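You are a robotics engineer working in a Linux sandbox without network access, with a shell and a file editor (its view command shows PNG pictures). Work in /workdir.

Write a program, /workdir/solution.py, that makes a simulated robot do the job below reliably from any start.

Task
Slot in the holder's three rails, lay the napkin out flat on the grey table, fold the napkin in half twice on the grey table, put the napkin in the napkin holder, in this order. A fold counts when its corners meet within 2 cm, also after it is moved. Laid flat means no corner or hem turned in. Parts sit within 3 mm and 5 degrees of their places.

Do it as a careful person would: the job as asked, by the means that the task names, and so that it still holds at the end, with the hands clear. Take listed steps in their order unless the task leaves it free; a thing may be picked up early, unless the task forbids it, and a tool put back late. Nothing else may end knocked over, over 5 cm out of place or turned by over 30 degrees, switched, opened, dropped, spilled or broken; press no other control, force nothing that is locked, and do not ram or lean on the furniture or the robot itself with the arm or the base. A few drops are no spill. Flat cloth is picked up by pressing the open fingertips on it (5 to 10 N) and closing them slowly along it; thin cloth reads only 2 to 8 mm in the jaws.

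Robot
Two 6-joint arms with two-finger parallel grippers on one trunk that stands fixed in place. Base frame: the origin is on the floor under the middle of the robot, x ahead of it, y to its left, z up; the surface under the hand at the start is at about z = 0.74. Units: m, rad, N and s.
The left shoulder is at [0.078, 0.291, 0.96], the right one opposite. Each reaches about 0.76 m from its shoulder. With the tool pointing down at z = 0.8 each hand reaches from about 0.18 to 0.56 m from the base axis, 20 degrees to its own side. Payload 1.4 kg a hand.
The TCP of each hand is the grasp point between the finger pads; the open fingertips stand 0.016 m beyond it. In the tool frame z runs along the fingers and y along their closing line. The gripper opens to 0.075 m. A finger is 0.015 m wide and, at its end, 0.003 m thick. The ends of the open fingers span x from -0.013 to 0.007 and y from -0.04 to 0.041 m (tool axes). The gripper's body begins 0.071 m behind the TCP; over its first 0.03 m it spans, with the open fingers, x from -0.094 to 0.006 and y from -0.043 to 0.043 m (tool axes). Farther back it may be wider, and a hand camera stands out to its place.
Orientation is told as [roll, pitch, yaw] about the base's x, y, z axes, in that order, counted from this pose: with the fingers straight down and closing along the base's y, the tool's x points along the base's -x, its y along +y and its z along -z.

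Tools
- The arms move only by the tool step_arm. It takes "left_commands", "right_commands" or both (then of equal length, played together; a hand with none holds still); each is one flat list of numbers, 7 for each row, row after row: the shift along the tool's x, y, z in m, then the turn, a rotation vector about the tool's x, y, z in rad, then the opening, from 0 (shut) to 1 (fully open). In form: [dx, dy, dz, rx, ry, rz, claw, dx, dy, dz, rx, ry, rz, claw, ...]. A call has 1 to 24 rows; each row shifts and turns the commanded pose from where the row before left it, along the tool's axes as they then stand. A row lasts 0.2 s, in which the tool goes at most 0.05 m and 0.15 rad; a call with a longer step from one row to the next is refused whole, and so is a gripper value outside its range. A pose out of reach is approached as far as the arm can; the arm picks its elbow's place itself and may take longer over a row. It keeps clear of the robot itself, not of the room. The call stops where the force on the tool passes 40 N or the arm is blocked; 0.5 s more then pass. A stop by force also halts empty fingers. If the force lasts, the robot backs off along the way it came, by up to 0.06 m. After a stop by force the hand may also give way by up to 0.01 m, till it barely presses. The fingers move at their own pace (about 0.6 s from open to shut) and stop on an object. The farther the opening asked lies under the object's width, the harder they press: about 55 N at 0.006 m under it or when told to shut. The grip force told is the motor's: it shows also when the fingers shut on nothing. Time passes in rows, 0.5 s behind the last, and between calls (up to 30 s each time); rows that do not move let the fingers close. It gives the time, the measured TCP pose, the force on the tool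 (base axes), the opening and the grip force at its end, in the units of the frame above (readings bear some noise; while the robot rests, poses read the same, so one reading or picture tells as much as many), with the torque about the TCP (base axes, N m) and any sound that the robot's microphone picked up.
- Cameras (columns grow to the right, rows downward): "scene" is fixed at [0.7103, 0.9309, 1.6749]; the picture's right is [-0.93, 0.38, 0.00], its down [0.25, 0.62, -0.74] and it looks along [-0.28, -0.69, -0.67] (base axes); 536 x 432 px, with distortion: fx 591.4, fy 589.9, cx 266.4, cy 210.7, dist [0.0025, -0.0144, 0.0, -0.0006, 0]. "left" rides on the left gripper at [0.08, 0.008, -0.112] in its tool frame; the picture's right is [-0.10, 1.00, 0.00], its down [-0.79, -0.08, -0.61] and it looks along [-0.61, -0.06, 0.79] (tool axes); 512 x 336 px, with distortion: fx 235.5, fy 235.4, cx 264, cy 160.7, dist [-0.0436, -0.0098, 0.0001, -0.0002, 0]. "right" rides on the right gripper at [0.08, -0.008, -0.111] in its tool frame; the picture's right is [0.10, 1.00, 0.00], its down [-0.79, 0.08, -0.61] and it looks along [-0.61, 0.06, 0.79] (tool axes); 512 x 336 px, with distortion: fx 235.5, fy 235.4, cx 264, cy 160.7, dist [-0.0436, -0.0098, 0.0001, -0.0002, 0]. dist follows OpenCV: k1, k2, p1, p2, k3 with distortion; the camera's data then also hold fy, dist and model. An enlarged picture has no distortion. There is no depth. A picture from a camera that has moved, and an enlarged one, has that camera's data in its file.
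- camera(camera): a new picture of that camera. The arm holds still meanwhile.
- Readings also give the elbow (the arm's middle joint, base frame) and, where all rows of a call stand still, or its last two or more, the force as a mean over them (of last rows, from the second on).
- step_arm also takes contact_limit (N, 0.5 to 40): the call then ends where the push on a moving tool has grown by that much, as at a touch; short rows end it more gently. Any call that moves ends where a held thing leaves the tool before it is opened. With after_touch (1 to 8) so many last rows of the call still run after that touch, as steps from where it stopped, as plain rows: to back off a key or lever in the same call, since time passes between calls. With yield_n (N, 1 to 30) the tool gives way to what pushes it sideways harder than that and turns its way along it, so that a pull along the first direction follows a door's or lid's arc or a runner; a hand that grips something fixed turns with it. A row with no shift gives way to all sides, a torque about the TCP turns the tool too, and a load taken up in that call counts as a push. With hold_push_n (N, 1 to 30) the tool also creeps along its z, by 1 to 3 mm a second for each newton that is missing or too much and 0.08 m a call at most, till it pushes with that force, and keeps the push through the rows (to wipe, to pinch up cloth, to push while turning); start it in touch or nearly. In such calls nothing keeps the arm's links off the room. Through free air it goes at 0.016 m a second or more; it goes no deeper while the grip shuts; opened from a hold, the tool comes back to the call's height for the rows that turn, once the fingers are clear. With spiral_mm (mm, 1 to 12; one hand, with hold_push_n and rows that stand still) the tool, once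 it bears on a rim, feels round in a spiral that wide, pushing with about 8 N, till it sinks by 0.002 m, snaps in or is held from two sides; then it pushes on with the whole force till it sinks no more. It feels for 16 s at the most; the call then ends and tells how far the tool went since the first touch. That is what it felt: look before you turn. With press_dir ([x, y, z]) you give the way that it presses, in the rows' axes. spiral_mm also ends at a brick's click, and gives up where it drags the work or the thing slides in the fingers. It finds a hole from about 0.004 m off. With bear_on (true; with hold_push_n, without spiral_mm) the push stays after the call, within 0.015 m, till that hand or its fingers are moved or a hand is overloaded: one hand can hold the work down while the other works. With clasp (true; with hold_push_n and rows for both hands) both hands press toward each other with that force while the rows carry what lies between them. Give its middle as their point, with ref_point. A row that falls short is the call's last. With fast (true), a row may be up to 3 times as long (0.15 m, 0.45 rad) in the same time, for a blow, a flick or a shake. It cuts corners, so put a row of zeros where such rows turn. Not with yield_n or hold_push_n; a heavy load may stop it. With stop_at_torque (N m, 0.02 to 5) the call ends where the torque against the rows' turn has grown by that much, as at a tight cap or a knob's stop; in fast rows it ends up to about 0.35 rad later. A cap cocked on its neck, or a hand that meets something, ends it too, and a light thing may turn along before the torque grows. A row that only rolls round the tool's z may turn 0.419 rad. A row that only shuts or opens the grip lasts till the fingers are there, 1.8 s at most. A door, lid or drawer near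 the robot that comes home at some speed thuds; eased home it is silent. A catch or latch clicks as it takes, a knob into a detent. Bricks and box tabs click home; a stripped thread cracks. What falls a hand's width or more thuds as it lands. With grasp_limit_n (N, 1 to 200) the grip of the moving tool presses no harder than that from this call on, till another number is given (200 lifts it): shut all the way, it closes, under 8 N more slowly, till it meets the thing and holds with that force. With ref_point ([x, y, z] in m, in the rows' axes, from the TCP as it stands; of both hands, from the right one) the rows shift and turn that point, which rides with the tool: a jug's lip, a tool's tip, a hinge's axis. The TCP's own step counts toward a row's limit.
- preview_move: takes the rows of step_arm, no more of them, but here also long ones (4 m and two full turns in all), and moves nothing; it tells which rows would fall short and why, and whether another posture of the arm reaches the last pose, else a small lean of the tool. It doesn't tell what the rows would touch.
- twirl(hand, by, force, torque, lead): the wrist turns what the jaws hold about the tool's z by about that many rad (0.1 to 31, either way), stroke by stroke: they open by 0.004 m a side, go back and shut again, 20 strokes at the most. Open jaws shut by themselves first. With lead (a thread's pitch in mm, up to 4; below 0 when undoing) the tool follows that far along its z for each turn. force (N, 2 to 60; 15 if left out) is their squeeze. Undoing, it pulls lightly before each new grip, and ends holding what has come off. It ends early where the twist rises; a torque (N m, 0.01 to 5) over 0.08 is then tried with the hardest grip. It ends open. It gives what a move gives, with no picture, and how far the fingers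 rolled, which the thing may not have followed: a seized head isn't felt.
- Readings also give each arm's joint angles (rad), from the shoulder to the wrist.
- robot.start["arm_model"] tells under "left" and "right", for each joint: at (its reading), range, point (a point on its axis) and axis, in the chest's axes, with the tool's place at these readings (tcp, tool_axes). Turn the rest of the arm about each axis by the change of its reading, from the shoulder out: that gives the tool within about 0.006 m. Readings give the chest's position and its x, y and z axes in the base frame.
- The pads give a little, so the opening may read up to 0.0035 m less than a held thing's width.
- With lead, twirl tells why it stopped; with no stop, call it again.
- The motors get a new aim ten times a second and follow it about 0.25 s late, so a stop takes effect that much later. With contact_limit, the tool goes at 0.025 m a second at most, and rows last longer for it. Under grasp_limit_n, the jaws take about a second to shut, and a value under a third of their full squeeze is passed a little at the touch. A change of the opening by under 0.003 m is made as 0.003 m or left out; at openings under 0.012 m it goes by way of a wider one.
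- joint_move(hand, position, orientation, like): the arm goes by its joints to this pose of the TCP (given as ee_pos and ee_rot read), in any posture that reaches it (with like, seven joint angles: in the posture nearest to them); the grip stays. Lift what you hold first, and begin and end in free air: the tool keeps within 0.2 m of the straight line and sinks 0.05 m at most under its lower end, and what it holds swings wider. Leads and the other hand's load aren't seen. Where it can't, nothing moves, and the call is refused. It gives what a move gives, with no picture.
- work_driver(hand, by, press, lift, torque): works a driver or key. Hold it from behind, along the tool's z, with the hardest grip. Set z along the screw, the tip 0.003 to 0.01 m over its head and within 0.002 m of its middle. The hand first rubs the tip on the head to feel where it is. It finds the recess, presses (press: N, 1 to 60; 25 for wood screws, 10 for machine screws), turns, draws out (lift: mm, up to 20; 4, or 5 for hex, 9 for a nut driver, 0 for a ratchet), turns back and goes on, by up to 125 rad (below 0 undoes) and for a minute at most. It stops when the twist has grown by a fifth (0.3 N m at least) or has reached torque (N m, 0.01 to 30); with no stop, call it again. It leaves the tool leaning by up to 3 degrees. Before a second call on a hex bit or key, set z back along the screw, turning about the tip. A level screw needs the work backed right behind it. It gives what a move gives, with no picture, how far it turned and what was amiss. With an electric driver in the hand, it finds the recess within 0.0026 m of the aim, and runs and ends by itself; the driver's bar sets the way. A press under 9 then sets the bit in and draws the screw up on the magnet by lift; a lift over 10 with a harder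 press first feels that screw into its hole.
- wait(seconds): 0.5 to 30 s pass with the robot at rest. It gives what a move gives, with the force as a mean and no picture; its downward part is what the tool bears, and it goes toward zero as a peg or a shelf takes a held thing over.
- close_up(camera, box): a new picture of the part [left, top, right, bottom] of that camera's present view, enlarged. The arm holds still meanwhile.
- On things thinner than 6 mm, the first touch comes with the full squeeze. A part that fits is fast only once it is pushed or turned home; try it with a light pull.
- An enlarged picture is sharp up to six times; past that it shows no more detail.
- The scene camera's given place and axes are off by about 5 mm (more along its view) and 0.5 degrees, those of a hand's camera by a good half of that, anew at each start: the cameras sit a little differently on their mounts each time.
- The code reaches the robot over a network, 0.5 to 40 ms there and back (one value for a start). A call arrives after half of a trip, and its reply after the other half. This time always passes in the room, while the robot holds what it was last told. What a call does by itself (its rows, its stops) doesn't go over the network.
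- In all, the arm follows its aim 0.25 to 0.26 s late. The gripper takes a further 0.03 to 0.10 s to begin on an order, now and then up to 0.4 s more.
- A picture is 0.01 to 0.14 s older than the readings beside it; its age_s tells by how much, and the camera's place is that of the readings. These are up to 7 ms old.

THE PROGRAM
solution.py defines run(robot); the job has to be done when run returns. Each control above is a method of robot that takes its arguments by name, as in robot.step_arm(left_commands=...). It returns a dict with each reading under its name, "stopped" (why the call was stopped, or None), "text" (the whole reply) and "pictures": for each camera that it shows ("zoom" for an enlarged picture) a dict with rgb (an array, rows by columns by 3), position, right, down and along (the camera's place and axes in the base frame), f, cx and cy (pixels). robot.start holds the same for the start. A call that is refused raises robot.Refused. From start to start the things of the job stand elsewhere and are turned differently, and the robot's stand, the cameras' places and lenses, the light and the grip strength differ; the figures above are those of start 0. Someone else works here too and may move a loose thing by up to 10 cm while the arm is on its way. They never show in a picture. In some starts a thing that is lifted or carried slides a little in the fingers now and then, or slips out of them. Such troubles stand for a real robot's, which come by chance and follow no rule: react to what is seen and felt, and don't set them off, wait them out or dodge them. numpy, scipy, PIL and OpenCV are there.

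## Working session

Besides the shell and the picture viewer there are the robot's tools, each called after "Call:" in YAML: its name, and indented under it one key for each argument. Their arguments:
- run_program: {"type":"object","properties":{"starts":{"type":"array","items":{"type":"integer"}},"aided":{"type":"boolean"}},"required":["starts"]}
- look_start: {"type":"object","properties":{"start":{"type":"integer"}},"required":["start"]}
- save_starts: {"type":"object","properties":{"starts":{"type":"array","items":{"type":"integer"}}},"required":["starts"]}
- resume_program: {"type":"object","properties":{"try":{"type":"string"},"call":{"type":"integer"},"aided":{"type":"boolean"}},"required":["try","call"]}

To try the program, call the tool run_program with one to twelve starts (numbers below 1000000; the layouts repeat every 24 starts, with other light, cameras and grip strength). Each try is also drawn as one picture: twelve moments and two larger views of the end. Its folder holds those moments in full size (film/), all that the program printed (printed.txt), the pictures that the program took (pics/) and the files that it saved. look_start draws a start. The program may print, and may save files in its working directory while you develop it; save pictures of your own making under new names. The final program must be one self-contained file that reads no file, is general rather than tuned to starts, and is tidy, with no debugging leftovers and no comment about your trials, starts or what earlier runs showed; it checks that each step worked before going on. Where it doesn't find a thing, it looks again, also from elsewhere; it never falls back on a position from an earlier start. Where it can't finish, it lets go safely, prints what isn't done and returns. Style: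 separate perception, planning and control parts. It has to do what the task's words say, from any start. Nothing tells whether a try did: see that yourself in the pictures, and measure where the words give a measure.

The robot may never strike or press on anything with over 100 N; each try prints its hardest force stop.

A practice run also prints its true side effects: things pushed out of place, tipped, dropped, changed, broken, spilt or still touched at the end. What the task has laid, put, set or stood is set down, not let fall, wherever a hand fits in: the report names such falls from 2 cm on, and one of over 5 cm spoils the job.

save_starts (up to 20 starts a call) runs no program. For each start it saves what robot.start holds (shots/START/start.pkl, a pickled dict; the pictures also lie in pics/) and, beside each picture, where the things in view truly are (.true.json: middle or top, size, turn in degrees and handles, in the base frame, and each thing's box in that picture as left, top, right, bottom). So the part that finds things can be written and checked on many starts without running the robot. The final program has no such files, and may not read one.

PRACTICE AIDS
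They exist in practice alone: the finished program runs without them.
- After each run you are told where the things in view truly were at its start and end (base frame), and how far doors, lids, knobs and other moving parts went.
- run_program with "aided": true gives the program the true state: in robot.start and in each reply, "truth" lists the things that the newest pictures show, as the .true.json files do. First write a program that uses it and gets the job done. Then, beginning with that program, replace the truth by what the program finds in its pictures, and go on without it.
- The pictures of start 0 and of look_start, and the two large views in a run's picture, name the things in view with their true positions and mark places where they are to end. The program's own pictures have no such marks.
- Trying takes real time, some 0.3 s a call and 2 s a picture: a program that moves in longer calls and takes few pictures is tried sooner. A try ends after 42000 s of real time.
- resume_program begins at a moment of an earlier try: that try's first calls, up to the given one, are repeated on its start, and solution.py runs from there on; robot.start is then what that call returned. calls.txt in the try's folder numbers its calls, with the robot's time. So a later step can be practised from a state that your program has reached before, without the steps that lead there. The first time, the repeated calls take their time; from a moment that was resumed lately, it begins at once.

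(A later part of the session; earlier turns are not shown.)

```bash
cd /workdir && cat parts/p74* parts/p70* parts/p05* parts/p00* exp_full.py expc.py
```

```text
class Spreader:
    """Lays the napkin out flat: takes two corners, lets it hang from them and draws it down on the table.

    A pinched hem keeps a curl toward its underside, and lands open only when that side comes up. So the hems are taken
    in turn, and every other round turns the napkin over."""

    HANG, FREE = 0.32, NAPKIN_SIDE - Grip.CREST - 0.031
    FULL_SPAN = 0.285
    ACROSS = direction(np.pi / 2)
    ROUNDS = 40

    def __init__(self, bench, shun=()):
        self.bench, self.rig, self.hands = bench, bench.rig, ClothHands(bench)
        self.shun, self.turn_over, self.slides = list(shun), False, 0

    def lay_flat(self):
        """Gives the napkin as a sheet, once it lies flat."""
        bench, best, stale, stacked = self.bench, 0.0, 0, bool(self.shun)
        for _ in range(self.ROUNDS):
            DEV['round'] = _  #DEV
            sheet = bench.check_sheet(self.middle, SPREAD)
            if sheet is not None:
                checkpoint(bench, f'flat_{DEV["calls"]}')  #DEV
                return sheet
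            DEV['tag'] = f'survey{_}'  #DEV
            napkin = bench.survey(self.middle)
            checkpoint(bench, f'round_{DEV["calls"]}')  #DEV
            if napkin is None or not napkin.found:
                raise Halt("the napkin was not found")
            share = napkin.area / NAPKIN_SIDE ** 2
            best, stale = (share, 0) if share > best + 0.04 else (best, stale + 1)
            log(f'AREA {share:.2f}')  #DEV
            afresh = stale > (5 if best < 0.75 else 11)
            self.try_once(napkin, Grip.NARROW if share < 0.62 and (stale % 2 or stacked) else Grip.WIDE, afresh)
            best, stacked = best * (not afresh), stacked and self.slides > 0
            stale -= self.slides > 0
        raise Halt("the napkin is not laid out flat")

    @property
    def near(self):
        """How far ahead the near hem is to lie, for the left hand to reach the far one."""
        x, y, _ = self.bench.holder.p
        return max(np.interp(y, (0.15, 0.2), (0.22, 0.245)), x - TABLE_BEFORE + 0.008)

    @property
    def middle(self):
        return self.place(self.near + NAPKIN_SIDE / 2, 0.0)

    def place(self, x, height, width=NAPKIN_SIDE):
        """The middle of a hem that lies across the table, beside the holder."""
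        return np.array([x, min(self.bench.holder.p[1] - BASE_HALF - 0.04, 0.04) - max(width, NAPKIN_SIDE) / 2, TABLE_Z + height])

    def aim(self, grips):
        """Hovers over the grips and finds their tips again from close by. Tells whether the cloth is still there."""
        self.bench.travel({grip.arm: hovering(grip.pose) for grip in grips}, JAW_TRAVEL)
        DEV['tag'] = 'hover'  #DEV
        for grip in grips:
            sight = Sight(self.rig.look(grip.arm.name))
            region = np.linalg.norm(TABLE_CHART.points(TABLE_Z) - grip.point, axis=-1) < 0.06
            near = [corner for corner in sight.corners(region)
                    if norm(corner.point - grip.corner.point) < 0.04 and corner.inward @ grip.corner.inward > 0.6]
            corner = min(near, key=lambda c: c.flaw + 50 * norm(c.point - grip.corner.point), default=None)
            if corner is not None and corner.flaw < 3.5:
                log('  re-aim', grip.arm.name, ((corner.point - grip.corner.point) * 1000).round(), f'{grip.corner.flaw:.1f} -> {corner.flaw:.1f}')  #DEV
                corner.flaw = min(corner.flaw, grip.corner.flaw)
                grip.corner = corner
            if not grip.place(sight.cloth | ~sight.known & region, self.bench.holder):
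                return False
        return True

    def take(self, grips):
        """Pinches the cloth at the grips. Gives those that hold it."""
        empty = grips
        for tilt in (0.0, 0.02, -0.02):
            if not empty or not self.aim(empty):
                break
            arms = self.hands.pinch({grip.arm: tilted(grip.pose, tilt) for grip in empty}, grips[0].opening,
                                    [grip.arm for grip in empty if grip.corner.flaw < 1.8])
            empty = [grip for grip in empty if grip.arm in arms]
        return [grip for grip in grips if grip not in empty]

    def tow(self, arm):
        """Lets the napkin hang from one hand and lays it down across the table."""
        first, last = self.place(0.42, self.HANG) + 0.1 * self.ACROSS, self.place(0.42, 0.015) - 0.2 * self.ACROSS
        if arm is self.rig.left:
            first[1], last[1] = max(last[1], -0.22), first[1] + 0.03
        yaw = np.clip(tool_yaw(arm.goal), *np.sort([-1.6 * arm.side, 0.6 * arm.side]))
        self.rig.go(arm, arm.goal.shifted(max(0.0, TABLE_Z + 0.1 - arm.tip[2]) * UP))
        self.bench.rest([self.rig.other(arm)])
        self.bench.travel({arm: carry_pose(first, yaw)})
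        self.rig.go(arm, carry_pose(last, yaw), speed=0.03)
        self.hands.let_go([arm], 0.04)

    def hang(self, grips, top):
        """Lifts both grips till the hem hangs across at top, and draws it taut. Gives the hands' yaws and span."""
        rig, hands = self.rig, self.hands
        begin = {grip.arm: tool_yaw(grip.pose) for grip in grips}
        yaws = {grip.arm: begin[grip.arm] + wrap(-grip.arm.side * np.pi / 2 - heading(grip.hem)) for grip in grips}
        line, middle = rig.left.tip - rig.right.tip, at_height((rig.left.tip + rig.right.tip) / 2, TABLE_Z + 0.12)
        span = min(norm(line) - 0.005, 0.33)
        rig.move({arm: Way(arm.goal.shifted(0.08 * UP)) for arm in yaws},
                 *[hands.abreast({arm: begin[arm] + part * (yaws[arm] - begin[arm]) for arm in yaws}, middle + part * (top - middle),
                                 direction(heading(line) + part * wrap(np.pi / 2 - heading(line))), span + part * max(0.0, 0.18 - span))
                   for part in (0.25, 0.5, 0.75, 1.0)], speed=0.03)
        span = hands.stretch(yaws, top, self.ACROSS, max(span, 0.18), 0.4)
        zoom(rig, 'z-hang', top - 0.15 * UP, 0.2); log(f'HANG span {span:.3f} yaws {np.round(list(yaws.values()), 2)}')  #DEV
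        return yaws, span

    def draw_down(self, yaws, span, stations):
        """Takes both hands through stations of x, height and tilt. Tells whether they still hold the napkin."""
        if len(self.hands.holding()) == 2:
            self.rig.move(*[self.hands.abreast(yaws, self.place(x, height, span + 0.025), self.ACROSS, span, tilt)
                            for x, height, tilt in stations], speed=0.025, free=False)
        return len(self.hands.holding()) == 2

    def lay(self, grips, sense):
        """Draws the hanging napkin down on the table, away from the robot (sense 1) or toward it (-1).

        Gives where each hand landed, or None if one lost it."""
        if sense > 0:
            first, last, tilt = 0.205, self.near + self.FREE, 0.0
        else:
            first, last, tilt = self.near + 0.41, self.near + NAPKIN_SIDE - self.FREE - 0.03 * self.turn_over, 0.8
        yaws, span = self.hang(grips, self.place(first + 0.08 * sense, self.HANG))
        touched = (last - sense * (self.FREE - 0.03), self.FREE - 0.015, 0.7 * tilt)
        stations = [(first, self.FREE + 0.04, tilt), (first, self.FREE + 0.02, tilt), *np.linspace(touched, (last, 0.012, 0.45 * sense), 5)]
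        if not self.draw_down(yaws, span, stations):
            return None
        ends, ahead = {arm: at_height(arm.tip, TABLE_Z) for arm in yaws}, sense * direction(0.0)
        poses = {arm: pinch_pose(arm, end + 0.04 * ahead, yaws[arm], 0.14, self.bench.holder)[0] for arm, end in ends.items()}
        if self.turn_over or None in poses.values() or not self.FULL_SPAN < span < NAPKIN_SIDE:
            log('  let go', [p is None for p in poses.values()])  #DEV
            self.hands.let_go(list(yaws))
        else:
            DEV['peep'] = 'judge' in DEV; peep(self.rig, 'landed', yaws); log('FIX')  #DEV
            self.hands.draw_out({arm: pose.shifted(-0.035 * ahead) for arm, pose in poses.items()}, ahead)
            DEV['peep'] = False  #DEV
        return ends

    def try_once(self, napkin, opening, afresh):
        """Takes the napkin up and lays it down again; afresh, by one corner alone. Slides it nearer first where that pays."""
        bench, holder = self.bench, self.bench.holder
        hems = [] if afresh else likely_hems(napkin, self.shun)
        cost, grips = choose_grips(napkin, hems, bench.arms, holder, opening)
        log('  hems', [(round(c, 1), a.point[:2].round(2).tolist(), b.point[:2].round(2).tolist()) for c, a, b in hems[:3]], round(cost, 1))  #DEV
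        if hems and cost > hems[0][0] + 1.2 and self.slides < 2:
            motion = bring_within_reach(napkin, *hems[0][1:], holder)
            if self.hands.slide(napkin.spots(unit(motion @ napkin.centre - napkin.centre)), motion):
                self.shun, self.slides = [(motion @ place, cost) for place, cost in self.shun], self.slides + 1
                return
        grips, self.slides = grips or choose_tow(napkin, bench.arms, holder, opening, self.shun), 0
        if not grips:
            raise Halt("the napkin lies out of reach")
        sense = 1 if len(grips) == 2 and trails_near(grips, napkin) != self.turn_over else -1
        log('GRIPS', [(g.corner.point[:2].round(3).tolist(), round(g.corner.flaw, 1), round(float(g.cost), 2)) for g in grips], f"{'away' if sense > 0 else 'toward'}{'f' * self.turn_over}{'n' * (opening < .05)}{'*' * (len(grips) == 2 and hold_hem(grips))}:{corner_ids(grips)}")  #DEV
        bench.rest([self.rig.other(grips[0].arm)] if len(grips) == 1 else [])
        held = self.take(grips)
        if len(held) < len(grips) and (not held or napkin.area > 0.4 * NAPKIN_SIDE ** 2):
            log('TAKE failed')  #DEV
            for grip in held:
                self.hands.unpinch([grip.arm], opening)
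            self.shun += [(grip.corner.point, 1.5) for grip in grips if grip not in held]
            return
        ends = self.lay(held, sense) if len(held) == 2 else None
        if ends is not None:
            self.shun, self.turn_over = [(end + [0.03 * sense, 0.0, 0.0], 2.0) for end in ends.values()], not self.turn_over
            return
        for arm in self.hands.holding():
            log('TOW')  #DEV
            self.tow(arm)
        self.shun, self.turn_over = [], False


# =============================================================================
# The job: looking round
# =============================================================================

class Bench:
    """The robot at the table: gets about, looks, and keeps track of the holder."""

    TRAVEL_Z = TABLE_Z + 0.11

    def __init__(self, robot):
        self.rig = Rig(robot)
        self.arms = list(self.rig.arms.values())
        self.calibration = None
        self.slotted = []

    @property
    def holder(self):
        return self.calibration.holder

    @property
    def keep_out(self):
        """The part of the table's plan beyond the holder, where other pink things stand."""
        return TABLE_CHART.points(TABLE_Z)[..., 1] > self.holder.p[1] + BASE_HALF

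    def travel(self, goals, opening=None, settle=0.0):
        """Takes the arms to these poses, rising clear of the table first. An arm that gets stuck draws off and tries again."""
        for _ in range(3):
            rise = {arm: Way(arm.goal.shifted((self.TRAVEL_Z - arm.tip[2]) * UP)) for arm in goals
                    if arm.tip[2] < self.TRAVEL_Z - 0.03}
            joints = {arm: arm.chain.solve(rise[arm].pose, arm.goal_q)[0] if arm in rise else arm.goal_q for arm in self.arms}
            idle = [arm for arm in self.arms if arm.tip[2] > self.TRAVEL_Z - 0.03 and arm.opening > 0]
            swings = [{arm: Way(pose, opening if arm in goals else None, swing=True) for arm, pose in stage.items()}
                      for stage in plan_route(joints, goals, idle)]
            done = self.rig.move(*([rise] if rise else []), *swings, speed=0.04, free=False)
            if done or all(arm.pose.gap(pose)[0] < 0.03 and arm.pose.gap(pose)[1] < 0.2 for arm, pose in goals.items()):
                break
            log('  STUCK')  #DEV
            for arm in goals:
                room = at_height([0.36, 0.25 * arm.side], max(arm.tip[2], self.TRAVEL_Z))
                self.rig.go(arm, arm.goal.shifted(0.06 * unit(room - arm.tip)), free=False)
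        for arm in goals:
            arm.stand_free()
        if settle:
            self.rig.settle(list(goals), settle)

    def rest(self, arms):
        away = {arm: rest_pose(arm) for arm in arms if norm(rest_pose(arm).p - arm.pose.p) > 0.03}
        if away:
            self.travel(away)

    def sight_holder(self, arm, view, anew=False):
        """Measures the holder in a hand's picture; anew, it may have been moved. Gives its pose in that picture, or None."""
        guess, score = spot_holder(view, self.holder)
        if score < 0.1:
            return None
        seen, agree, spread = fit_holder(view, guess, np.r_[[0.02] * 3, [0.08] * 3],
                                         rails=[guess @ place for place in self.slotted], pearls=PEARLS if anew else ())
        log(f'  holder {arm.name} score {score:.2f} agree {agree}', len(DEBUG.get('pearls', ())))  #DEV
        if agree < (50 if anew else 90):
            return None
        if anew:
            self.calibration.forget_holder(seen)
        self.calibration.add_holder(arm, view, seen, spread)
        return seen

    def look_at_holder(self, arm, yaw=0.0):
        """Finds the holder again. Gives a picture of the whole of it, and its pose in that picture."""
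        for turn in yaw + np.array([0.0, 0.0, 0.3, -0.3, 0.6]):
            pose = view_pose(arm, self.holder.p - 0.04 * direction(turn), turn, 0.36, 0.55)
            if pose is not None:
                self.travel({arm: pose}, JAW_TRAVEL)
                view, before = self.rig.look(arm.name), self.holder
                seen = self.sight_holder(arm, view, anew=True)
                if seen is not None and norm(self.holder.p - before.p) < 0.025:
                    return view, seen
        raise Halt("the holder was lost from sight")

    def find_holder(self):
        """Finds the holder, and learns from pictures of it where the hands truly are."""
        DEV['tag'] = 'cal'  #DEV
        self.rest(self.arms)
        holder, score = max((spot_holder(self.rig.look(camera)) for camera in ("scene",) + HANDS), key=lambda s: s[1])
        if score < 0.15:
            raise Halt("the holder was not found")
        self.calibration = Calibration(self.arms, holder)
        for arm in (self.rig.right, self.rig.left):
            views = []
            for turn, height in ((0.0, 0.36), (1.3, 0.34), (0.7, 0.25), (-0.7, 0.25), (-1.4, 0.34)):
                pose = view_pose(arm, self.holder.p, heading(outward(arm, self.holder.p)) + turn * arm.side, height)
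                if pose is not None:
                    self.travel({arm: pose})
                    views.append(self.rig.look(arm.name))
                    self.sight_holder(arm, views[-1])
            self.calibration.add_fingertips(arm, views)
            if arm is self.rig.right:
                self.rest([arm])
        log('CAL', (self.calibration.state * 1000).round(0))  #DEV

    def check_sheet(self, near, half):
        """The napkin as a sheet, if it lies as a rectangle of these half sizes; else None."""
        self.rest(self.arms)
        DEV['tag'] = 'z-check'  #DEV
        layers = np.prod(SPREAD / half)
        found = measure_sheet(Sight(self.rig.zoom(near, 1.5 * half[0]), near[2] + 0.004 * layers - 0.003), half, self.keep_out)
        napkin_truth(f'check{layers:.0f}')  #DEV
        if found is None:
            return None
        sheet, faults = found
        log('SHEET', (sheet.frame.p[:2] * 1000).round(), round(sheet.frame.yaw, 2), (sheet.half * 2000).round(), 'corners', (faults[:4] * 1000).round(), 'rim', np.sort(faults[4:][np.isfinite(faults[4:])] * 1000)[::-1][:5].round(), 'unseen', np.isnan(faults).sum())  #DEV
        if 'judge' in DEV: return sheet if DEV['judge'](self, sheet, layers) else None  #DEV
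        slack = 0.01 if layers == 1 else 0.02
        return sheet if np.abs(sheet.half - half).max() < slack / 2 + 0.001 and not (faults > slack).any() else None

    def survey(self, near):
        """Looks at the napkin from both sides, and again where part of it was not seen."""
        rig, sights, napkin = self.rig, [], None
        goals = {arm: view_pose(arm, near + [0.0, 0.1 * arm.side, 0.0], -arm.side * np.pi / 2, 0.36, 0.5)
                 for arm in self.arms}
        for _ in range(5):
            goals = {arm: pose for arm, pose in goals.items() if pose is not None}
            if not goals:
                break
            self.travel(goals, JAW_TRAVEL)
            sights += [Sight(rig.look(arm.name)) for arm in goals]
            napkin = Napkin(sights, self.keep_out)
            if not napkin.found or len(napkin.unseen) < 40:
                break
            gap = napkin.unseen[np.linalg.norm(napkin.unseen - napkin.unseen.mean(axis=0), axis=1).argmin()]
            arm = rig.left if gap[1] > 0.05 else rig.right
            self.rest([rig.other(arm)])
            goals = {arm: view_pose(arm, gap, heading(outward(arm, gap)), 0.35)}
        return napkin
import sys, os, time, pickle  #DEV
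np.set_printoptions(precision=4, suppress=True, linewidth=190)  #DEV
DEV = dict(pics=[], t0=time.time(), file=None, truth=None, tag='')  #DEV
def log(*a):  #DEV
    if DEV['file'] is None: DEV['file'] = open('log.txt', 'a', buffering=1) if '/runs/' in os.getcwd() else sys.stdout  #DEV
    print(*a, file=DEV['file'])  #DEV
def record(rig, camera, picture, reply, view):  #DEV
    watch()  #DEV
    DEV['truth'] = reply.get('truth', DEV['truth']); n = len(DEV['pics']); DEV['pics'].append(n)  #DEV
    os.makedirs('rec', exist_ok=True)  #DEV
    pic = dict(picture); pic['rgb'] = cv2.imencode('.png', picture['rgb'][..., ::-1])[1]  #DEV
    pickle.dump(dict(pic=pic, cam=camera, tag=DEV['tag'], grey=rig.grey[camera], truth=reply.get('truth'), fingers=np.packbits(view.fingers), cal=(view.pose.p, view.pose.R), tools={h: (a.pose.p, a.pose.R) for h, a in rig.arms.items()}, qs={h: a.q for h, a in rig.arms.items()}, lead={h: a.lead for h, a in rig.arms.items()}, lag={h: a.aim_q - a.q for h, a in rig.arms.items()}, r={k: v for k, v in rig.reply.items() if k not in ('pictures', 'text', 'truth')}), open(f'rec/{n:03d}.pkl', 'wb'))  #DEV
    log(f'  pic {n} {camera} {DEV["tag"]}')  #DEV
def trace(rig, chunks):  #DEV
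    watch()  #DEV
    for l in rig.reply['text'].splitlines():  #DEV
        if not l.startswith(('left_', 'right_', 'time_s', 'chest', 'left joints allow', 'right joints allow', 'truth', 'stops so far')): log('    TEXT', l[:300])  #DEV
    for a, c in chunks.items(): log(f"    t={rig.reply['time_s']:.1f} real={time.time()-DEV['t0']:.0f} {a.name[0]} n={len(c)} tip={(a.tip*1000).round(1)} miss={(a.miss*1000).round(1)} rot={np.degrees(rotvec(a.goal.R@a.pose.R.T)).round(1)} lag={((a.aim_q-a.q)*1000).round(0)} F={rig.reply[a.name+'_wrist_force']} w={a.width} gf={a.squeeze} {rig.reply['stopped'] or ''}")  #DEV
def truth(name): return [t for t in DEV['truth'] if t['name'] == name]  #DEV
def start_number(): return int(os.getcwd().split('start')[-1].split('_')[0])  #DEV
DEV['limit'] = 1500  #DEV
def watch():  #DEV
    if '/runs/' in os.getcwd() and time.time() - DEV['t0'] > DEV['limit']: raise KeyboardInterrupt('watchdog')  #DEV
class Counted:  #DEV
    def __init__(s, robot, n=0): s.r = robot; s.start = robot.start; s.Refused = robot.Refused; DEV['calls'] = n  #DEV
    def __getattr__(s, k):  #DEV
        def f(**kw): r = getattr(s.r, k)(**kw); DEV['calls'] += 1; return r  #DEV
        return f  #DEV
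def checkpoint(b, name, **extra):  #DEV
    c = b.calibration; d = dict(start=b.rig.robot.start, calls=DEV['calls'], state=c.state, spread=c.spread, reply={k: v for k, v in b.rig.reply.items() if k != 'pictures'}, slotted=[(p.p, p.R) for p in b.slotted], extra=extra, arms={h: {k: getattr(a, k) for k in ('aim_q', 'goal_q', 'lead', 'push', 'opening', 'motors')} for h, a in b.rig.arms.items()})  #DEV
    pickle.dump(d, open(f'ck_{name}.pkl', 'wb')); log('CHECKPOINT', name, 'call', DEV['calls'])  #DEV
def restore(cls, robot, file):  #DEV
    DEV['t0'] = time.time(); d = pickle.load(open(file, 'rb')); r = Counted(robot, d['calls']); r.start = d['start']; b = cls(r)  #DEV
    b.calibration = c = Calibration(b.arms, Pose()); c.state, c.spread = d['state'], d['spread']; b.rig.read(d['reply']); b.slotted = [Pose(*p) for p in d['slotted']]  #DEV
    for h, a in b.rig.arms.items():  #DEV
        a.__dict__.update(d['arms'][h]); a.calibrate(c.state[c.part[a]][:6], c.state[c.part[a]][6:])  #DEV
    return b, d['extra']  #DEV
def napkin_truth(tag=''):  #DEV
    for t in (truth('napkin') if DEV['truth'] else [])[:1]:  #DEV
        oc = np.array(t['own_corners']); log('NAPKIN', tag, 'open', t['lies_open'], 'top', t['top_z'], (oc * 1000).round().astype(int).tolist(), 'sides', (np.linalg.norm(oc - np.roll(oc, 1, 0), axis=1) * 1000).round())  #DEV
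def rail_truth(rail, holder):  #DEV
    if not DEV['truth']: return  #DEV
    H = [t for t in truth('napkin holder') if 'centre' in t]; R = truth('rhinestone rail')  #DEV
    if not H or not R: return log('    truth: none')  #DEV
    H = flat_pose(at_height(H[0]['centre'], TABLE_Z), np.radians(H[0]['yaw'] + 90)); mine = holder.inverse() @ rail  #DEV
    t = min(R, key=lambda t: norm(H.inverse() @ t['centre'] - mine.p))  #DEV
    log('    truth: rail', ((H.inverse() @ t['centre']) * 1000).round(), 'yaw', t['yaw'], 'tilt', t['tilt'], t['foot_top_z'], 'believed', (mine.p * 1000).round(1), round(np.degrees(mine.yaw), 1), 'holder', H.p[:2], round(np.degrees(H.yaw)))  #DEV
def rails_truth():  #DEV
    H = [t for t in truth('napkin holder') if 'centre' in t] if DEV['truth'] else []  #DEV
    if not H: return None  #DEV
    H = flat_pose(at_height(H[0]['centre'], TABLE_Z), np.radians(H[0]['yaw'] + 90))  #DEV
    return [((H.inverse() @ t['centre']) * 1000).round().astype(int).tolist() + [t['tilt']] for t in truth('rhinestone rail')]  #DEV
def zoom(rig, tag, point, reach=.2): DEV['tag'] = tag; rig.zoom(np.array(point), reach); napkin_truth(tag)  #DEV
def corners_true(): t = truth('napkin') if DEV['truth'] else []; return np.array(t[0]['own_corners']) if t else None  #DEV
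def fold_truth(tag):  #DEV
    c = corners_true()  #DEV
    if c is not None: log(tag, 'xy gaps', np.sort(np.linalg.norm(c[:, None, :2] - c[None, :, :2], axis=-1)[np.triu_indices(4, 1)] * 1000).round())  #DEV
def peep(rig, tag, arms):  #DEV
    if DEV.get('peep') or not arms: DEV['tag'] = tag; [rig.look(c) for c in [a.name for a in arms] or ['scene']]  #DEV
def corner_ids(grips):  #DEV
    c = corners_true(); d = [np.linalg.norm((c - g.corner.point)[:, :2], axis=1) for g in grips] if c is not None else []  #DEV
    return ''.join(str(e.argmin()) if e.min() < .03 else 'abcd'[e.argmin()] if e.min() < .07 else '-' for e in d)  #DEV
def hold_hem(grips): return all(grip.at_corner and abs(wrap(tool_yaw(grip.pose) - heading(grip.hem), np.pi)) < 0.4 for grip in grips)  #DEV
"""Builds the napkin holder, spreads the napkin, folds it twice and puts it in the holder."""

import copy
import itertools

import cv2
import numpy as np
from scipy import ndimage
from scipy.spatial.transform import Rotation

HANDS = ("left", "right")
TABLE_Z, TABLE_BEFORE = 0.74, 0.29
NEAREST_X = 0.21
STAND_FRONT, STAND_Z, STAND_HALF = 0.16, 0.82, 0.03

# The holder, measured from the middle of its underside.
BASE_HALF, BASE_TOP = 0.127, 0.008
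MIRROR_HALF = 0.104
POST_AT, POST_HALF, POST_TOP = 0.115, 0.010, 0.038
CHEEK_TOP = 0.0275
PEARL_Z, PEARL_RADIUS = 0.0445, 0.007
PEARLS = np.array([[x, y, PEARL_Z] for x in (-POST_AT, POST_AT) for y in (-POST_AT, POST_AT)])

RAIL_LENGTH, RAIL_WIDTH, RAIL_HEIGHT = 0.208, 0.012, 0.024
RAIL_HALF = np.array([RAIL_LENGTH, RAIL_WIDTH, RAIL_HEIGHT]) / 2
LYING_HALF = RAIL_HALF[[0, 2, 1]]
DEBUG = {}  #DEV

JAW_TRAVEL = 0.075
FINGERTIP = np.array([-0.003, 0.0, 0.016])
FINGER_SHAPE = ((0.005, 0, 0.016), (0.005, 0.003, 0.016), (-0.010, 0, 0.016), (0.015, 0.016, -0.05),
                (0.017, 0.019, -0.069), (-0.05, 0, -0.069), (0.0, 0.019, -0.075))

NAPKIN_SIDE = 0.33
SPREAD, HALVED, QUARTERED = (NAPKIN_SIDE / np.array(parts) for parts in ((2, 2), (2, 4), (4, 4)))
def run(robot):
    DEV['limit']=1800; DEV['truth']=robot.start.get('truth'); b=Bench(Counted(robot)); k=start_number()
    def judge(b,sheet,layers):
        DEV['peep']=False; t=truth('napkin')
        if not t: return False
        c=corners_true(); sides=np.linalg.norm(c-np.roll(c,1,0),axis=1); gaps=np.sort(np.linalg.norm(c[:,None]-c[None],axis=-1)[np.triu_indices(4,1)])
        if layers>1:
            DEV['tag']=f'surveyL{layers:.0f}'; b.survey(sheet.frame.p)
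            return gaps[1]<.025 if layers==2 else gaps[-1]<.035
        return t[0]['lies_open']>=.96 and sides.min()>.317
    DEV['judge']=judge
    try:
        b.find_holder(); checkpoint(b,'cal'); RailFitter(b).fit_all(); checkpoint(b,'rails')
        for _ in range(3):
            f=Folder(b); q=f.fold_twice(Spreader(b).lay_flat())
            if q is not None: log('DONE',f.put_in_holder(q)); break
    except KeyboardInterrupt: log('watchdog')
    except Halt as e: log('HALT',e)
    except Exception:
        import traceback; log('ERROR',traceback.format_exc())
def scoop_axes(psi,th,side): return tool_axes(psi+side*np.pi/2,th*direction(psi))
def low_pose(low,axes,opening):
    up=axes[:,1]*np.sign(axes[2,1]); return tip_pose(low+(opening/2+0.003)*up,axes)
def guarded(f):
    def run(robot):
        try: f(robot)
        except KeyboardInterrupt: log('watchdog')
        except Exception:
            import traceback; log('ERROR',traceback.format_exc())
    return run
```

```bash
cd /workdir && cat parts/p40* parts/p42* parts/p60* parts/p10*
```

```text
# =============================================================================
# Planning: what the arms can reach
# =============================================================================

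def balls_apart(one, two):
    """The gap between two sets of balls, each with rows of x, y, z and radius."""
    return float((np.linalg.norm(one[:, None, :3] - two[None, :, :3], axis=-1) - one[:, None, 3] - two[None, :, 3]).min())


def off_box(balls, frame, half):
    """How far balls keep from a box, given by the pose of its middle and its half sizes."""
    return float((np.linalg.norm(np.maximum(np.abs(frame.inverse() @ balls[:, :3]) - half, 0), axis=1) - balls[:, 3]).min())


class Chain:
    """One arm's kinematics, from the robot's arm model. Works on the six joints that move."""

    MOVING = [0, 1, 3, 4, 5, 6]
    MARGIN = np.array([0.05, 0.06, 0.05, 0.05, 0.05, 0.08])
    LEAST_BEND = 0.25
    HAND = np.array([[-0.044, 0, -0.125, 0.036], [0.085, 0, -0.122, 0.018], [0.03, 0, -0.122, 0.018],
                     [-0.003, 0, -0.005, 0.022], [-0.012, 0, -0.045, 0.032]]
                    + [[x, y, -0.085, 0.024] for x in (-0.074, -0.016) for y in (-0.026, 0.026)])

    def __init__(self, model, chest):
        self.zero = np.array(model["at"])[self.MOVING]
        self.points = chest @ np.array(model["point"])[self.MOVING]
        self.axes = np.array([unit(a) for a in np.array(model["axis"])[self.MOVING]]) @ chest.R.T
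        self.tool = chest @ Pose(model["tcp"], Rotation.from_matrix(np.array(model["tool_axes"]).T).as_matrix())
        self.low, self.high = (np.array(model["range"])[self.MOVING].T + [self.MARGIN, -self.MARGIN])
        upper, fore = unit(self.points[2] - self.points[1]), unit(self.points[3] - self.points[2])
        self.low[2] = self.zero[2] - np.arccos(upper @ fore) + self.LEAST_BEND
        self.base = self.points[0]

    def frames(self, q):
        """The tool's pose, and each joint's axis and a point on it."""
        R, p, axes, points = np.eye(3), np.zeros(3), [], []
        for axis, point, angle in zip(self.axes, self.points, q - self.zero):
            axes.append(R @ axis)
            points.append(R @ point + p)
            R = R @ rot(axis * angle)
            p = points[-1] - R @ point
        return Pose(p, R) @ self.tool, np.array(axes), np.array(points)

    def forward(self, q):
        return self.frames(q)[0]

    def jacobian(self, q, point=(0.0, 0.0, 0.0)):
        """The tool's pose, and how the joints shift this point of it and turn it."""
        tool, axes, points = self.frames(q)
        return tool, np.vstack([np.cross(axes, tool @ point - points).T, axes.T])

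    def body(self, q):
        """Balls that cover the arm, from the shoulder to the fingers and the camera: rows of x, y, z and radius."""
        tool, axes, joints = self.frames(q)
        links = np.vstack([np.linspace(joints[1], joints[2], 6), np.linspace(joints[2], joints[3], 7)[1:],
                           joints[4] + 0.015 * axes[4], joints[5]])
        return np.vstack([np.c_[links, np.full(len(links), 0.038)], np.c_[tool @ self.HAND[:, :3], self.HAND[:, 3]]])

    def off_stand(self, q):
        """How far the hand keeps from the robot's stand, its shelf and its mast, and from its own upper arm."""
        balls = self.body(q)
        return min(off_box(balls[9:], Pose([0.0, 0.0, STAND_Z]), (STAND_FRONT, 1.0, STAND_HALF)),
                   off_box(balls[9:], Pose(), (0.035, 0.035, 2.0)), balls_apart(balls[:5], balls[14:]) - 0.008)

    def offset_by(self, offsets):
        """This chain for joints that truly stand so much beyond their readings."""
        other = copy.copy(self)
        other.zero = self.zero - offsets
        return other

    def solve(self, pose, q=None):
        """The joint angles for a pose, and whether they reach it. If not, the fingertips' place comes before the axes."""
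        watch()  #DEV
        tip = pose @ FINGERTIP
        if q is None:
            side, out = self.axes[0, 2], heading(pose @ [-0.044, 0, -0.166] - self.base)
            roll = wrap(heading(pose.R[:, 1]) - np.pi / 2 - out)
            q = np.array([side * out, 0.5, 1.6, 0.8, np.pi / 2, -side * roll])
        q = np.clip(q, self.low, self.high)
        aim = pose.R
        for count in range(34):
            tool, slopes = self.jacobian(q, FINGERTIP)
            aim = tool.R if count == 28 else aim
            error = np.r_[tip - tool @ FINGERTIP, rotvec(aim @ tool.R.T)]
            if norm(error) < 1e-4:
                break
            weights = np.r_[[1.0] * 3, [0.1 if count < 4 else 0.03] * 3]
            slopes, pull, free = slopes * weights[:, None], error * weights, np.ones(6, bool)
            for _ in range(3):
                step = np.linalg.solve((slopes * free).T @ (slopes * free) + 5e-5 * np.eye(6), (slopes * free).T @ pull)
                stuck = (q <= self.low) & (step < 0) | (q >= self.high) & (step > 0)
                if not stuck.any():
                    break
                free &= ~stuck
            room = np.where(step > 0, self.high - q, q - self.low) + 1e-4
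            step *= min(1.0, (np.minimum(room + (room < 2e-4), 0.4) / np.maximum(np.abs(step), 1e-9)).min())
            q = np.clip(q + step * (0.5 if 10 < count < 28 else 1.0), self.low, self.high)
        return q, norm(error[:3]) < 1e-3 and norm(rotvec(pose.R @ tool.R.T)) < 4e-3

    def nearest(self, pose):
        """The reachable pose that is nearest to this one."""
        return self.forward(self.solve(pose)[0])

    def reaches(self, pose):
        return self.solve(pose)[1]


def tip_pose(tip, axes):
    """The tool's pose that has its fingertips at this point."""
    return Pose(np.asarray(tip, float) - axes @ FINGERTIP, axes)


def outward(arm, point):
    return direction(heading(np.asarray(point) - arm.chain.base))


def carry_pose(tip, yaw, lean=0.0):
    """The fingers leaning by so much about their closing line, away from the camera's side."""
    return tip_pose(tip, tool_axes(yaw, lean * direction(yaw)))


def arms_apart(joints):
    """The gap between two arms at these joint angles."""
    return balls_apart(*(arm.chain.body(q) for arm, q in joints.items()))


def clearance(poses):
    return arms_apart({arm: arm.chain.solve(pose)[0] for arm, pose in poses.items()})


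def route_clearance(joints, stages):
    """The least gap between the arms, or one and the stand, on swings through stages of joint angles."""
    gaps = []
    for stage in stages:
        for part in np.linspace(0.1, 1, 10):
            now = {arm: q + part * (stage.get(arm, q) - q) for arm, q in joints.items()}
            gaps += [arms_apart(now)] + [arm.chain.off_stand(now[arm]) + 0.013 for arm in stage]
        joints = {**joints, **stage}
    return min(gaps)


def plan_route(joints, goals, idle):
    """Stages of poses that take the arms from these joint angles to their goals, clear of the robot. Idle arms may make way."""
    singly = [{arm: pose} for arm, pose in goals.items()]
    aside = {arm: rest_pose(arm) for arm in joints if arm in goals or arm in idle}
    halfway = {arm: arm.chain.forward((joints[arm] + arm.chain.solve(pose)[0]) / 2) for arm, pose in goals.items()}
    routes = [[goals], singly, singly[::-1]]
    routes += [[{arm: pose.shifted([out, 0.0, 0.0]) for arm, pose in halfway.items()}, goals] for out in (0.05, 0.1)]
    routes += [[{arm: pose}, goals] for arm, pose in aside.items()] + [[aside, goals]]
    best = (-np.inf, None)
    for route in routes:
        gap = route_clearance(joints, [{arm: arm.chain.solve(pose)[0] for arm, pose in stage.items()} for stage in route])
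        best = (gap, route) if gap > best[0] + 0.003 else best
        if gap > 0.025:
            break
    if best[0] < .025 or best[1] is not routes[0]: log(f'  ROUTE gap {best[0]:.3f}', [i for i, r in enumerate(routes) if r is best[1]], [[a.name for a in s] for s in best[1]])  #DEV
    return best[1]


def off_holder(arm, q, holder):
    """How far the hand, but for its fingertips, keeps from the holder."""
    balls = np.delete(arm.chain.body(q)[9:], 8, axis=0)
    return min(off_box(balls, holder, (BASE_HALF, BASE_HALF, POST_TOP)), balls_apart(balls, np.c_[holder @ PEARLS, [0.011] * 4]))


def can_pinch(arm, pose, holder):
    """Whether the arm reaches this low pose with something to spare, clear of the stand and the holder."""
    wrist = pose @ [-0.044, 0.0, -0.185] - arm.chain.base
    if norm(wrist[:2]) > 0.55 or abs(wrap(tool_yaw(pose) - heading(wrist))) > 2.0:
        return False
    q, reached = arm.chain.solve(pose.shifted(0.008 * outward(arm, pose.p)))
    return reached and arm.chain.off_stand(q) > 0.022 and off_holder(arm, q, holder) > 0.003


def pinch_pose(arm, point, yaw, swerve, holder, lean=0.0):
    """A reachable pose with both fingertips level at this point, turned from yaw by swerve at most, and its cost.

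    It leans by lean or more, if it can."""
    turns = np.arange(-int(swerve / 0.13), int(swerve / 0.13) + 1) * 0.13
    for cost, turn, lean in sorted((abs(turn) + 0.8 * abs(part - lean), turn, part) for turn in turns
                                   for part in np.arange(-6, 7) * 0.1):
        pose = carry_pose(point, yaw + turn, lean)
        if can_pinch(arm, pose, holder):
            return pose, cost
    return None, np.inf


def view_pose(arm, target, yaw, height, slant=0.31):
    """A reachable pose from which the arm's camera, about so high, sees the target clear of the fingers."""
    sight = unit([-0.3, 0.0, 0.95])
    for back in np.arange(0.0, 0.4, 0.03):
        for lift in (height, height - 0.03, height - 0.06):
            eye = target + lift * (UP - slant * direction(yaw)) - back * outward(arm, target)
            eye[0] = max(eye[0], NEAREST_X)
            axes = tool_axes(yaw)
            turn = np.cross(axes @ sight, unit(target - eye))
            axes = rot(unit(turn) * np.arcsin(norm(turn))) @ axes
            pose = Pose(eye - axes @ arm.mount.p, axes)
            q, reached = arm.chain.solve(pose)
            if reached and pose.p[0] > NEAREST_X and pose.p[2] > TABLE_Z + 0.1 and arm.chain.off_stand(q) > 0.02:
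                return pose
    return None


def rest_pose(arm):
    return carry_pose([0.29, 0.42 * arm.side, 0.94], 0.0)


def tool_yaw(pose):
    """The yaw that tool_axes takes for this pose, lean aside."""
    lean = np.cross(-UP, pose.R[:, 2])
    upright = rot(-unit(lean) * np.arccos(np.clip(-pose.R[2, 2], -1, 1))) @ pose.R
    return heading(-upright[:, 0])


# =============================================================================
# Control: the arms
# =============================================================================

class Halt(Exception):
    """A step that cannot be finished."""


class Arm:
    """One arm's readings and commands.

    goal is where the tool is meant to be. The pose that the robot is told, aim, leads it by
    what the joints' friction takes, and by what a wanted push on the work takes."""

    BEHIND = np.array([-10, -27, -13, -16, -15, -18]) * 1e-3
    AHEAD = np.array([10, 20, 15, 13, 15, 18]) * 1e-3
    PLAY = np.array([3.2, 1.1, 0.0, 1.6, 2.5, 3.7]) * 1e-3
    STIFFNESS = np.array([80.0, 80.0, 80.0, 10.0, 10.0, 10.0])

    def __init__(self, name, start):
        self.name, self.side = name, 1 if name == "left" else -1
        chest = Pose(start["chest position"], np.array(start["chest axes"]).T)
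        self.told = self.chain = Chain(start["arm_model"][name], chest)
        tool = Pose(start[name + "_ee_pos"], Rotation.from_euler("xyz", start[name + "_ee_rot"]).as_matrix() @ FINGERS_DOWN)
        self.told_mount = self.mount = tool.inverse() @ View(start["pictures"][name]).pose
        self.opening, self.lead = JAW_TRAVEL, np.zeros(6)
        self.read(start)
        self.restart()

    def read(self, reply):
        self.motors = np.array(reply[self.name + "_joint angles"])[Chain.MOVING]
        self.width = reply[self.name + "_gripper_width"]
        self.squeeze = reply[self.name + "_gripper_force"]

    def read_camera(self, camera):
        """Takes the joint angles from the pose that is told with a picture."""
        tool, slopes = self.told.jacobian(self.motors)
        error = tool.error_to(camera @ self.told_mount.inverse())
        self.motors = self.motors + np.linalg.lstsq(slopes, error, rcond=1e-3)[0]

    def calibrate(self, offsets, mount):
        self.chain = self.told.offset_by(offsets)
        self.mount = self.told_mount.turned(mount[3:]).shifted(mount[:3])
        self.goal = self.chain.forward(self.goal_q)

    @property
    def q(self):
        return self.motors - self.PLAY * np.clip(self.lead / self.AHEAD, -1, 1)

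    @property
    def pose(self):
        return self.chain.forward(self.q)

    def restart(self):
        """Takes the command to lie where the arm is."""
        self.aim_q, self.lead, self.push = self.motors, np.zeros(6), np.zeros(3)
        self.stay()

    def stay(self):
        """Makes the place that the arm has got to its goal."""
        self.goal_q, self.goal = self.q, self.pose

    def advance(self, q, push):
        """Moves the goal on to these joint angles, and gives the aim that brings the arm there."""
        self.lead = np.clip(self.lead + 5 * (q - self.goal_q), self.BEHIND, self.AHEAD)
        (self.goal, slopes), self.goal_q, self.push = self.chain.jacobian(q), q, push
        return q + self.lead + slopes[:3].T @ push / self.STIFFNESS

    def stand_free(self):
        """Takes in that the arm stands in free air: the robot's command lies no farther off than friction allows."""
        self.aim_q = self.q + np.clip(self.aim_q - self.q, 1.6 * self.BEHIND, 1.6 * self.AHEAD)

    def trim(self):
        """The aim that takes out what is left of the error in free air."""
        error = self.goal_q - self.q
        lag = np.clip(self.aim_q - self.q, 1.6 * self.BEHIND, 1.6 * self.AHEAD)
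        lead = np.where(error > 0, np.maximum(lag, 0.8 * self.AHEAD), np.minimum(lag, 0.8 * self.BEHIND))
        self.lead = np.where(np.abs(error) > 0.0015, lead, lag - error)
        return self.goal_q + self.lead

    @property
    def tip(self):
        return self.pose @ FINGERTIP

    @property
    def miss(self):
        return self.goal @ FINGERTIP - self.tip


class Way:
    """A waypoint: the tool's pose, the jaws' opening and the force to push with. None keeps the pose or opening."""

    def __init__(self, pose=None, opening=None, push=(0.0, 0.0, 0.0), swing=False):
        self.pose, self.opening, self.push, self.swing = pose, opening, np.array(push, float), swing


class Rig:
    """The robot's arms and cameras."""

    def __init__(self, robot):
        self.robot = robot
        self.arms = {name: Arm(name, robot.start) for name in HANDS}
        self.left, self.right = self.arms["left"], self.arms["right"]
        self.grey = {name: View(picture).grey for name, picture in robot.start["pictures"].items()}
        self.scene = View(robot.start["pictures"]["scene"])
        self.reply = robot.start

    def other(self, arm):
        return self.left if arm is self.right else self.right

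    def read(self, reply):
        self.reply = reply
        for arm in self.arms.values():
            arm.read(reply)

    def look(self, camera, box=None):
        if box is None:
            reply = self.robot.camera(camera=camera)
        else:
            reply = self.robot.close_up(camera=camera, box=[int(v) for v in box])
        picture = reply["pictures"][camera if box is None else "zoom"]
        view = View(picture, self.grey[camera])
        if camera in self.arms:
            arm = self.arms[camera]
            arm.read_camera(view.pose)
            view.pose = arm.pose @ arm.mount
            view.mark_fingers(arm.pose, arm.width)
        for arm in self.arms.values():
            if arm.name != camera:
                view.mark_balls(arm.chain.body(arm.q))
        record(self, camera, picture, reply, view)  #DEV
        return view

    def zoom(self, point, reach):
        """An enlarged picture from the scene camera of the level square that reaches so far round the point."""
        pixels = self.scene.project(point + reach * np.array([[x, y, 0.0] for x in (-1, 1) for y in (-1, 1)]))
        low = np.clip(pixels.min(axis=0), 0, self.scene.size - 41)
        return self.look("scene", np.r_[low, np.clip(pixels.max(axis=0), low + 40, self.scene.size - 1)])

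    def move(self, *legs, speed=0.035, settle=0.0, free=True, **options):
        """Runs legs, each a dict from arm to Way, the arms in step. speed is in metres a row.

        With settle, it corrects the end till it is that near. A move in free air that falls short
        is tried once more. Tells whether it ran to its end."""
        tracks = {arm: [] for arm in self.arms.values() if any(arm in leg for leg in legs)}
        for number, leg in enumerate(legs):
            count = max(self.rows_for(arm, way, speed) for arm, way in leg.items())
            parts = np.arange(1, count + 1) / count
            if number == len(legs) - 1 and count > 1:
                parts = np.r_[parts[:-1], 1 - 0.3 / count, 1.0]
            for arm, track in tracks.items():
                track += self.track(arm, leg.get(arm, Way(push=arm.push)), parts)
        ends = {arm: Way(arm.goal, arm.opening) for arm in tracks}
        done = self.play(tracks, **options)
        if free and not done and not self.reply["stopped"]:
            done = self.move(ends, speed=speed, free=False)
        if done and settle:
            self.settle(list(tracks), settle)
        return done

    def go(self, arm, pose=None, opening=None, push=(0.0, 0.0, 0.0), swing=False, **options):
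        return self.move({arm: Way(pose, opening, push, swing)}, **options)

    def settle(self, arms, within, tries=3):
        for _ in range(tries):
            off = [arm for arm in arms if norm(arm.miss) > within or arm.goal.gap(arm.pose)[1] > 8 * within]
            if not off:
                return
            self.play({arm: [(arm.trim(), arm.opening)] for arm in off})

    @staticmethod
    def rows_for(arm, way, speed):
        q = arm.goal_q if way.pose is None else arm.chain.solve(way.pose, None if way.swing else arm.goal_q)[0]
        shift, turn = arm.goal.gap(arm.chain.forward(q))
        turn = max(turn, np.abs(q - arm.goal_q).max() * (1.0 if way.swing else 0.5))
        jaws = 0.0 if way.opening is None else abs(way.opening - arm.opening)
        return int(np.ceil(max(shift / speed, turn / min(0.13, 6 * speed), norm(way.push - arm.push) / 4,
                               jaws / speed if speed < 0.01 else 0.0, 0.5)))

    @staticmethod
    def track(arm, way, parts):
        """The aims and openings of one leg: straight, or by the joints if it is a swing."""
        begin, begin_q, push, opening = arm.goal, arm.goal_q, arm.push, arm.opening
        end = begin if way.pose is None else way.pose
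        end_q = arm.chain.solve(end)[0] if way.swing else None
        arm.opening = opening if way.opening is None else float(np.clip(way.opening, 0, JAW_TRAVEL))
        rows = []
        for part in parts:
            if way.swing:
                q = begin_q + part * (end_q - begin_q)
            else:
                q = arm.chain.solve(begin.toward(end, part), arm.goal_q)[0]
                if part == 1 and norm(arm.chain.forward(q) @ FINGERTIP - end @ FINGERTIP) > .004: log('UNREACHED', arm.name, end.p, arm.chain.forward(q).gap(end))  #DEV
            rows.append((arm.advance(q, push + part * (way.push - push)), opening + part * (arm.opening - opening)))
        return rows

    def play(self, tracks, **options):
        """Sends tracks of (aim, opening) as rows that keep to the robot's limits."""
        rows = {arm: [] for arm in tracks}
        last = {arm: arm.aim_q for arm in tracks}
        for aims in zip(*tracks.values()):
            gaps = [arm.told.forward(last[arm]).gap(arm.told.forward(q)) for arm, (q, _) in zip(tracks, aims)]
            count = int(np.ceil(max(max(shift / 0.047, turn / 0.143, 0.5) for shift, turn in gaps)))
            for arm, (q, opening) in zip(tracks, aims):
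                for before, after in zip(np.linspace(last[arm], q, count + 1), np.linspace(last[arm], q, count + 1)[1:]):
                    step = arm.told.forward(before).inverse() @ arm.told.forward(after)
                    rows[arm].append((after, [*step.p, *rotvec(step.R), opening / JAW_TRAVEL]))
                last[arm] = q
        for first in range(0, len(next(iter(rows.values()))), 24):
            chunks = {arm: rows[arm][first:first + 24] for arm in rows}
            self.read(self.robot.step_arm(**{arm.name + "_commands": [float(v) for _, row in chunk for v in row]
                                             for arm, chunk in chunks.items()}, **options))
            for arm, chunk in chunks.items():
                arm.aim_q = chunk[-1][0]
            trace(self, chunks)  #DEV
            if self.reply["stopped"]:
                for arm in chunks:
                    arm.restart()
                return False
            short = [arm for arm in chunks if arm.name + " hand out of reach" in self.reply["text"]]
            if short:
                for arm in chunks:
                    self.resync(arm)
                return False
        return True

    def resync(self, arm):
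        """Sets the robot's command to where the arm is, after rows that fell short."""
        arm.restart()
        try:
            self.read(self.robot.joint_move(hand=arm.name, position=self.reply[arm.name + "_ee_pos"],
                                            orientation=self.reply[arm.name + "_ee_rot"],
                                            like=self.reply[arm.name + "_joint angles"]))
            log('  RESYNC', arm.name, ((arm.aim_q - arm.motors) * 1000).round(), self.reply['time_s'], self.reply['text'][:200] if self.reply['stopped'] else '')  #DEV
        except self.robot.Refused:
            log('  RESYNC refused')  #DEV
            arm.stay()


# =============================================================================
# Geometry
# =============================================================================

UP = np.array([0.0, 0.0, 1.0])
FINGERS_DOWN = np.diag([-1.0, 1.0, -1.0])


def unit(v):
    v = np.asarray(v, float)
    return v / max(np.linalg.norm(v), 1e-12)


def norm(v):
    return float(np.linalg.norm(v))


def rot(vector):
    return cv2.Rodrigues(np.asarray(vector, float).reshape(3, 1))[0]


def rotvec(matrix):
    sine = np.array([matrix[2, 1] - matrix[1, 2], matrix[0, 2] - matrix[2, 0], matrix[1, 0] - matrix[0, 1]]) / 2
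    angle = np.arctan2(norm(sine), (np.trace(matrix) - 1) / 2)
    return unit(sine) * angle if angle < 3 else Rotation.from_matrix(matrix).as_rotvec()


def heading(v):
    return float(np.arctan2(v[1], v[0]))


def direction(angle):
    return np.array([np.cos(angle), np.sin(angle), 0.0])


def wrap(angle, period=2 * np.pi):
    return (angle + period / 2) % period - period / 2


def at_height(point, z):
    return np.array([point[0], point[1], z], float)


class Pose:
    """A rigid frame: origin p and axes R (columns)."""

    def __init__(self, p=(0.0, 0.0, 0.0), R=None):
        self.p = np.array(p, float)
        self.R = np.eye(3) if R is None else np.array(R, float)

    def __matmul__(self, other):
        if isinstance(other, Pose):
            return Pose(self.R @ other.p + self.p, self.R @ other.R)
        return np.asarray(other, float) @ self.R.T + self.p

    def inverse(self):
        return Pose(-self.R.T @ self.p, self.R.T)

    def shifted(self, shift):
        return Pose(self.p + shift, self.R)

    def turned(self, vector, pivot=None):
        pivot = self.p if pivot is None else pivot
        turn = rot(vector)
        return Pose(pivot + turn @ (self.p - pivot), turn @ self.R)

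    def toward(self, other, part):
        return Pose(self.p + part * (other.p - self.p), self.R @ rot(part * rotvec(self.R.T @ other.R)))

    def error_to(self, other):
        """The shift and the turn, in base axes, that lead to another frame."""
        return np.r_[other.p - self.p, rotvec(other.R @ self.R.T)]

    def gap(self, other):
        """Distance and angle to another frame."""
        return norm(other.p - self.p), norm(rotvec(self.R.T @ other.R))

    @property
    def yaw(self):
        return heading(self.R[:, 0])


def flat_pose(point, yaw):
    return Pose(point, rot(yaw * UP))


def tool_axes(yaw, lean=(0.0, 0.0)):
    """Fingers down and turned by yaw, then leaning toward the level vector lean by its length."""
    return rot([lean[1], -lean[0], 0.0]) @ rot(yaw * UP) @ FINGERS_DOWN
```

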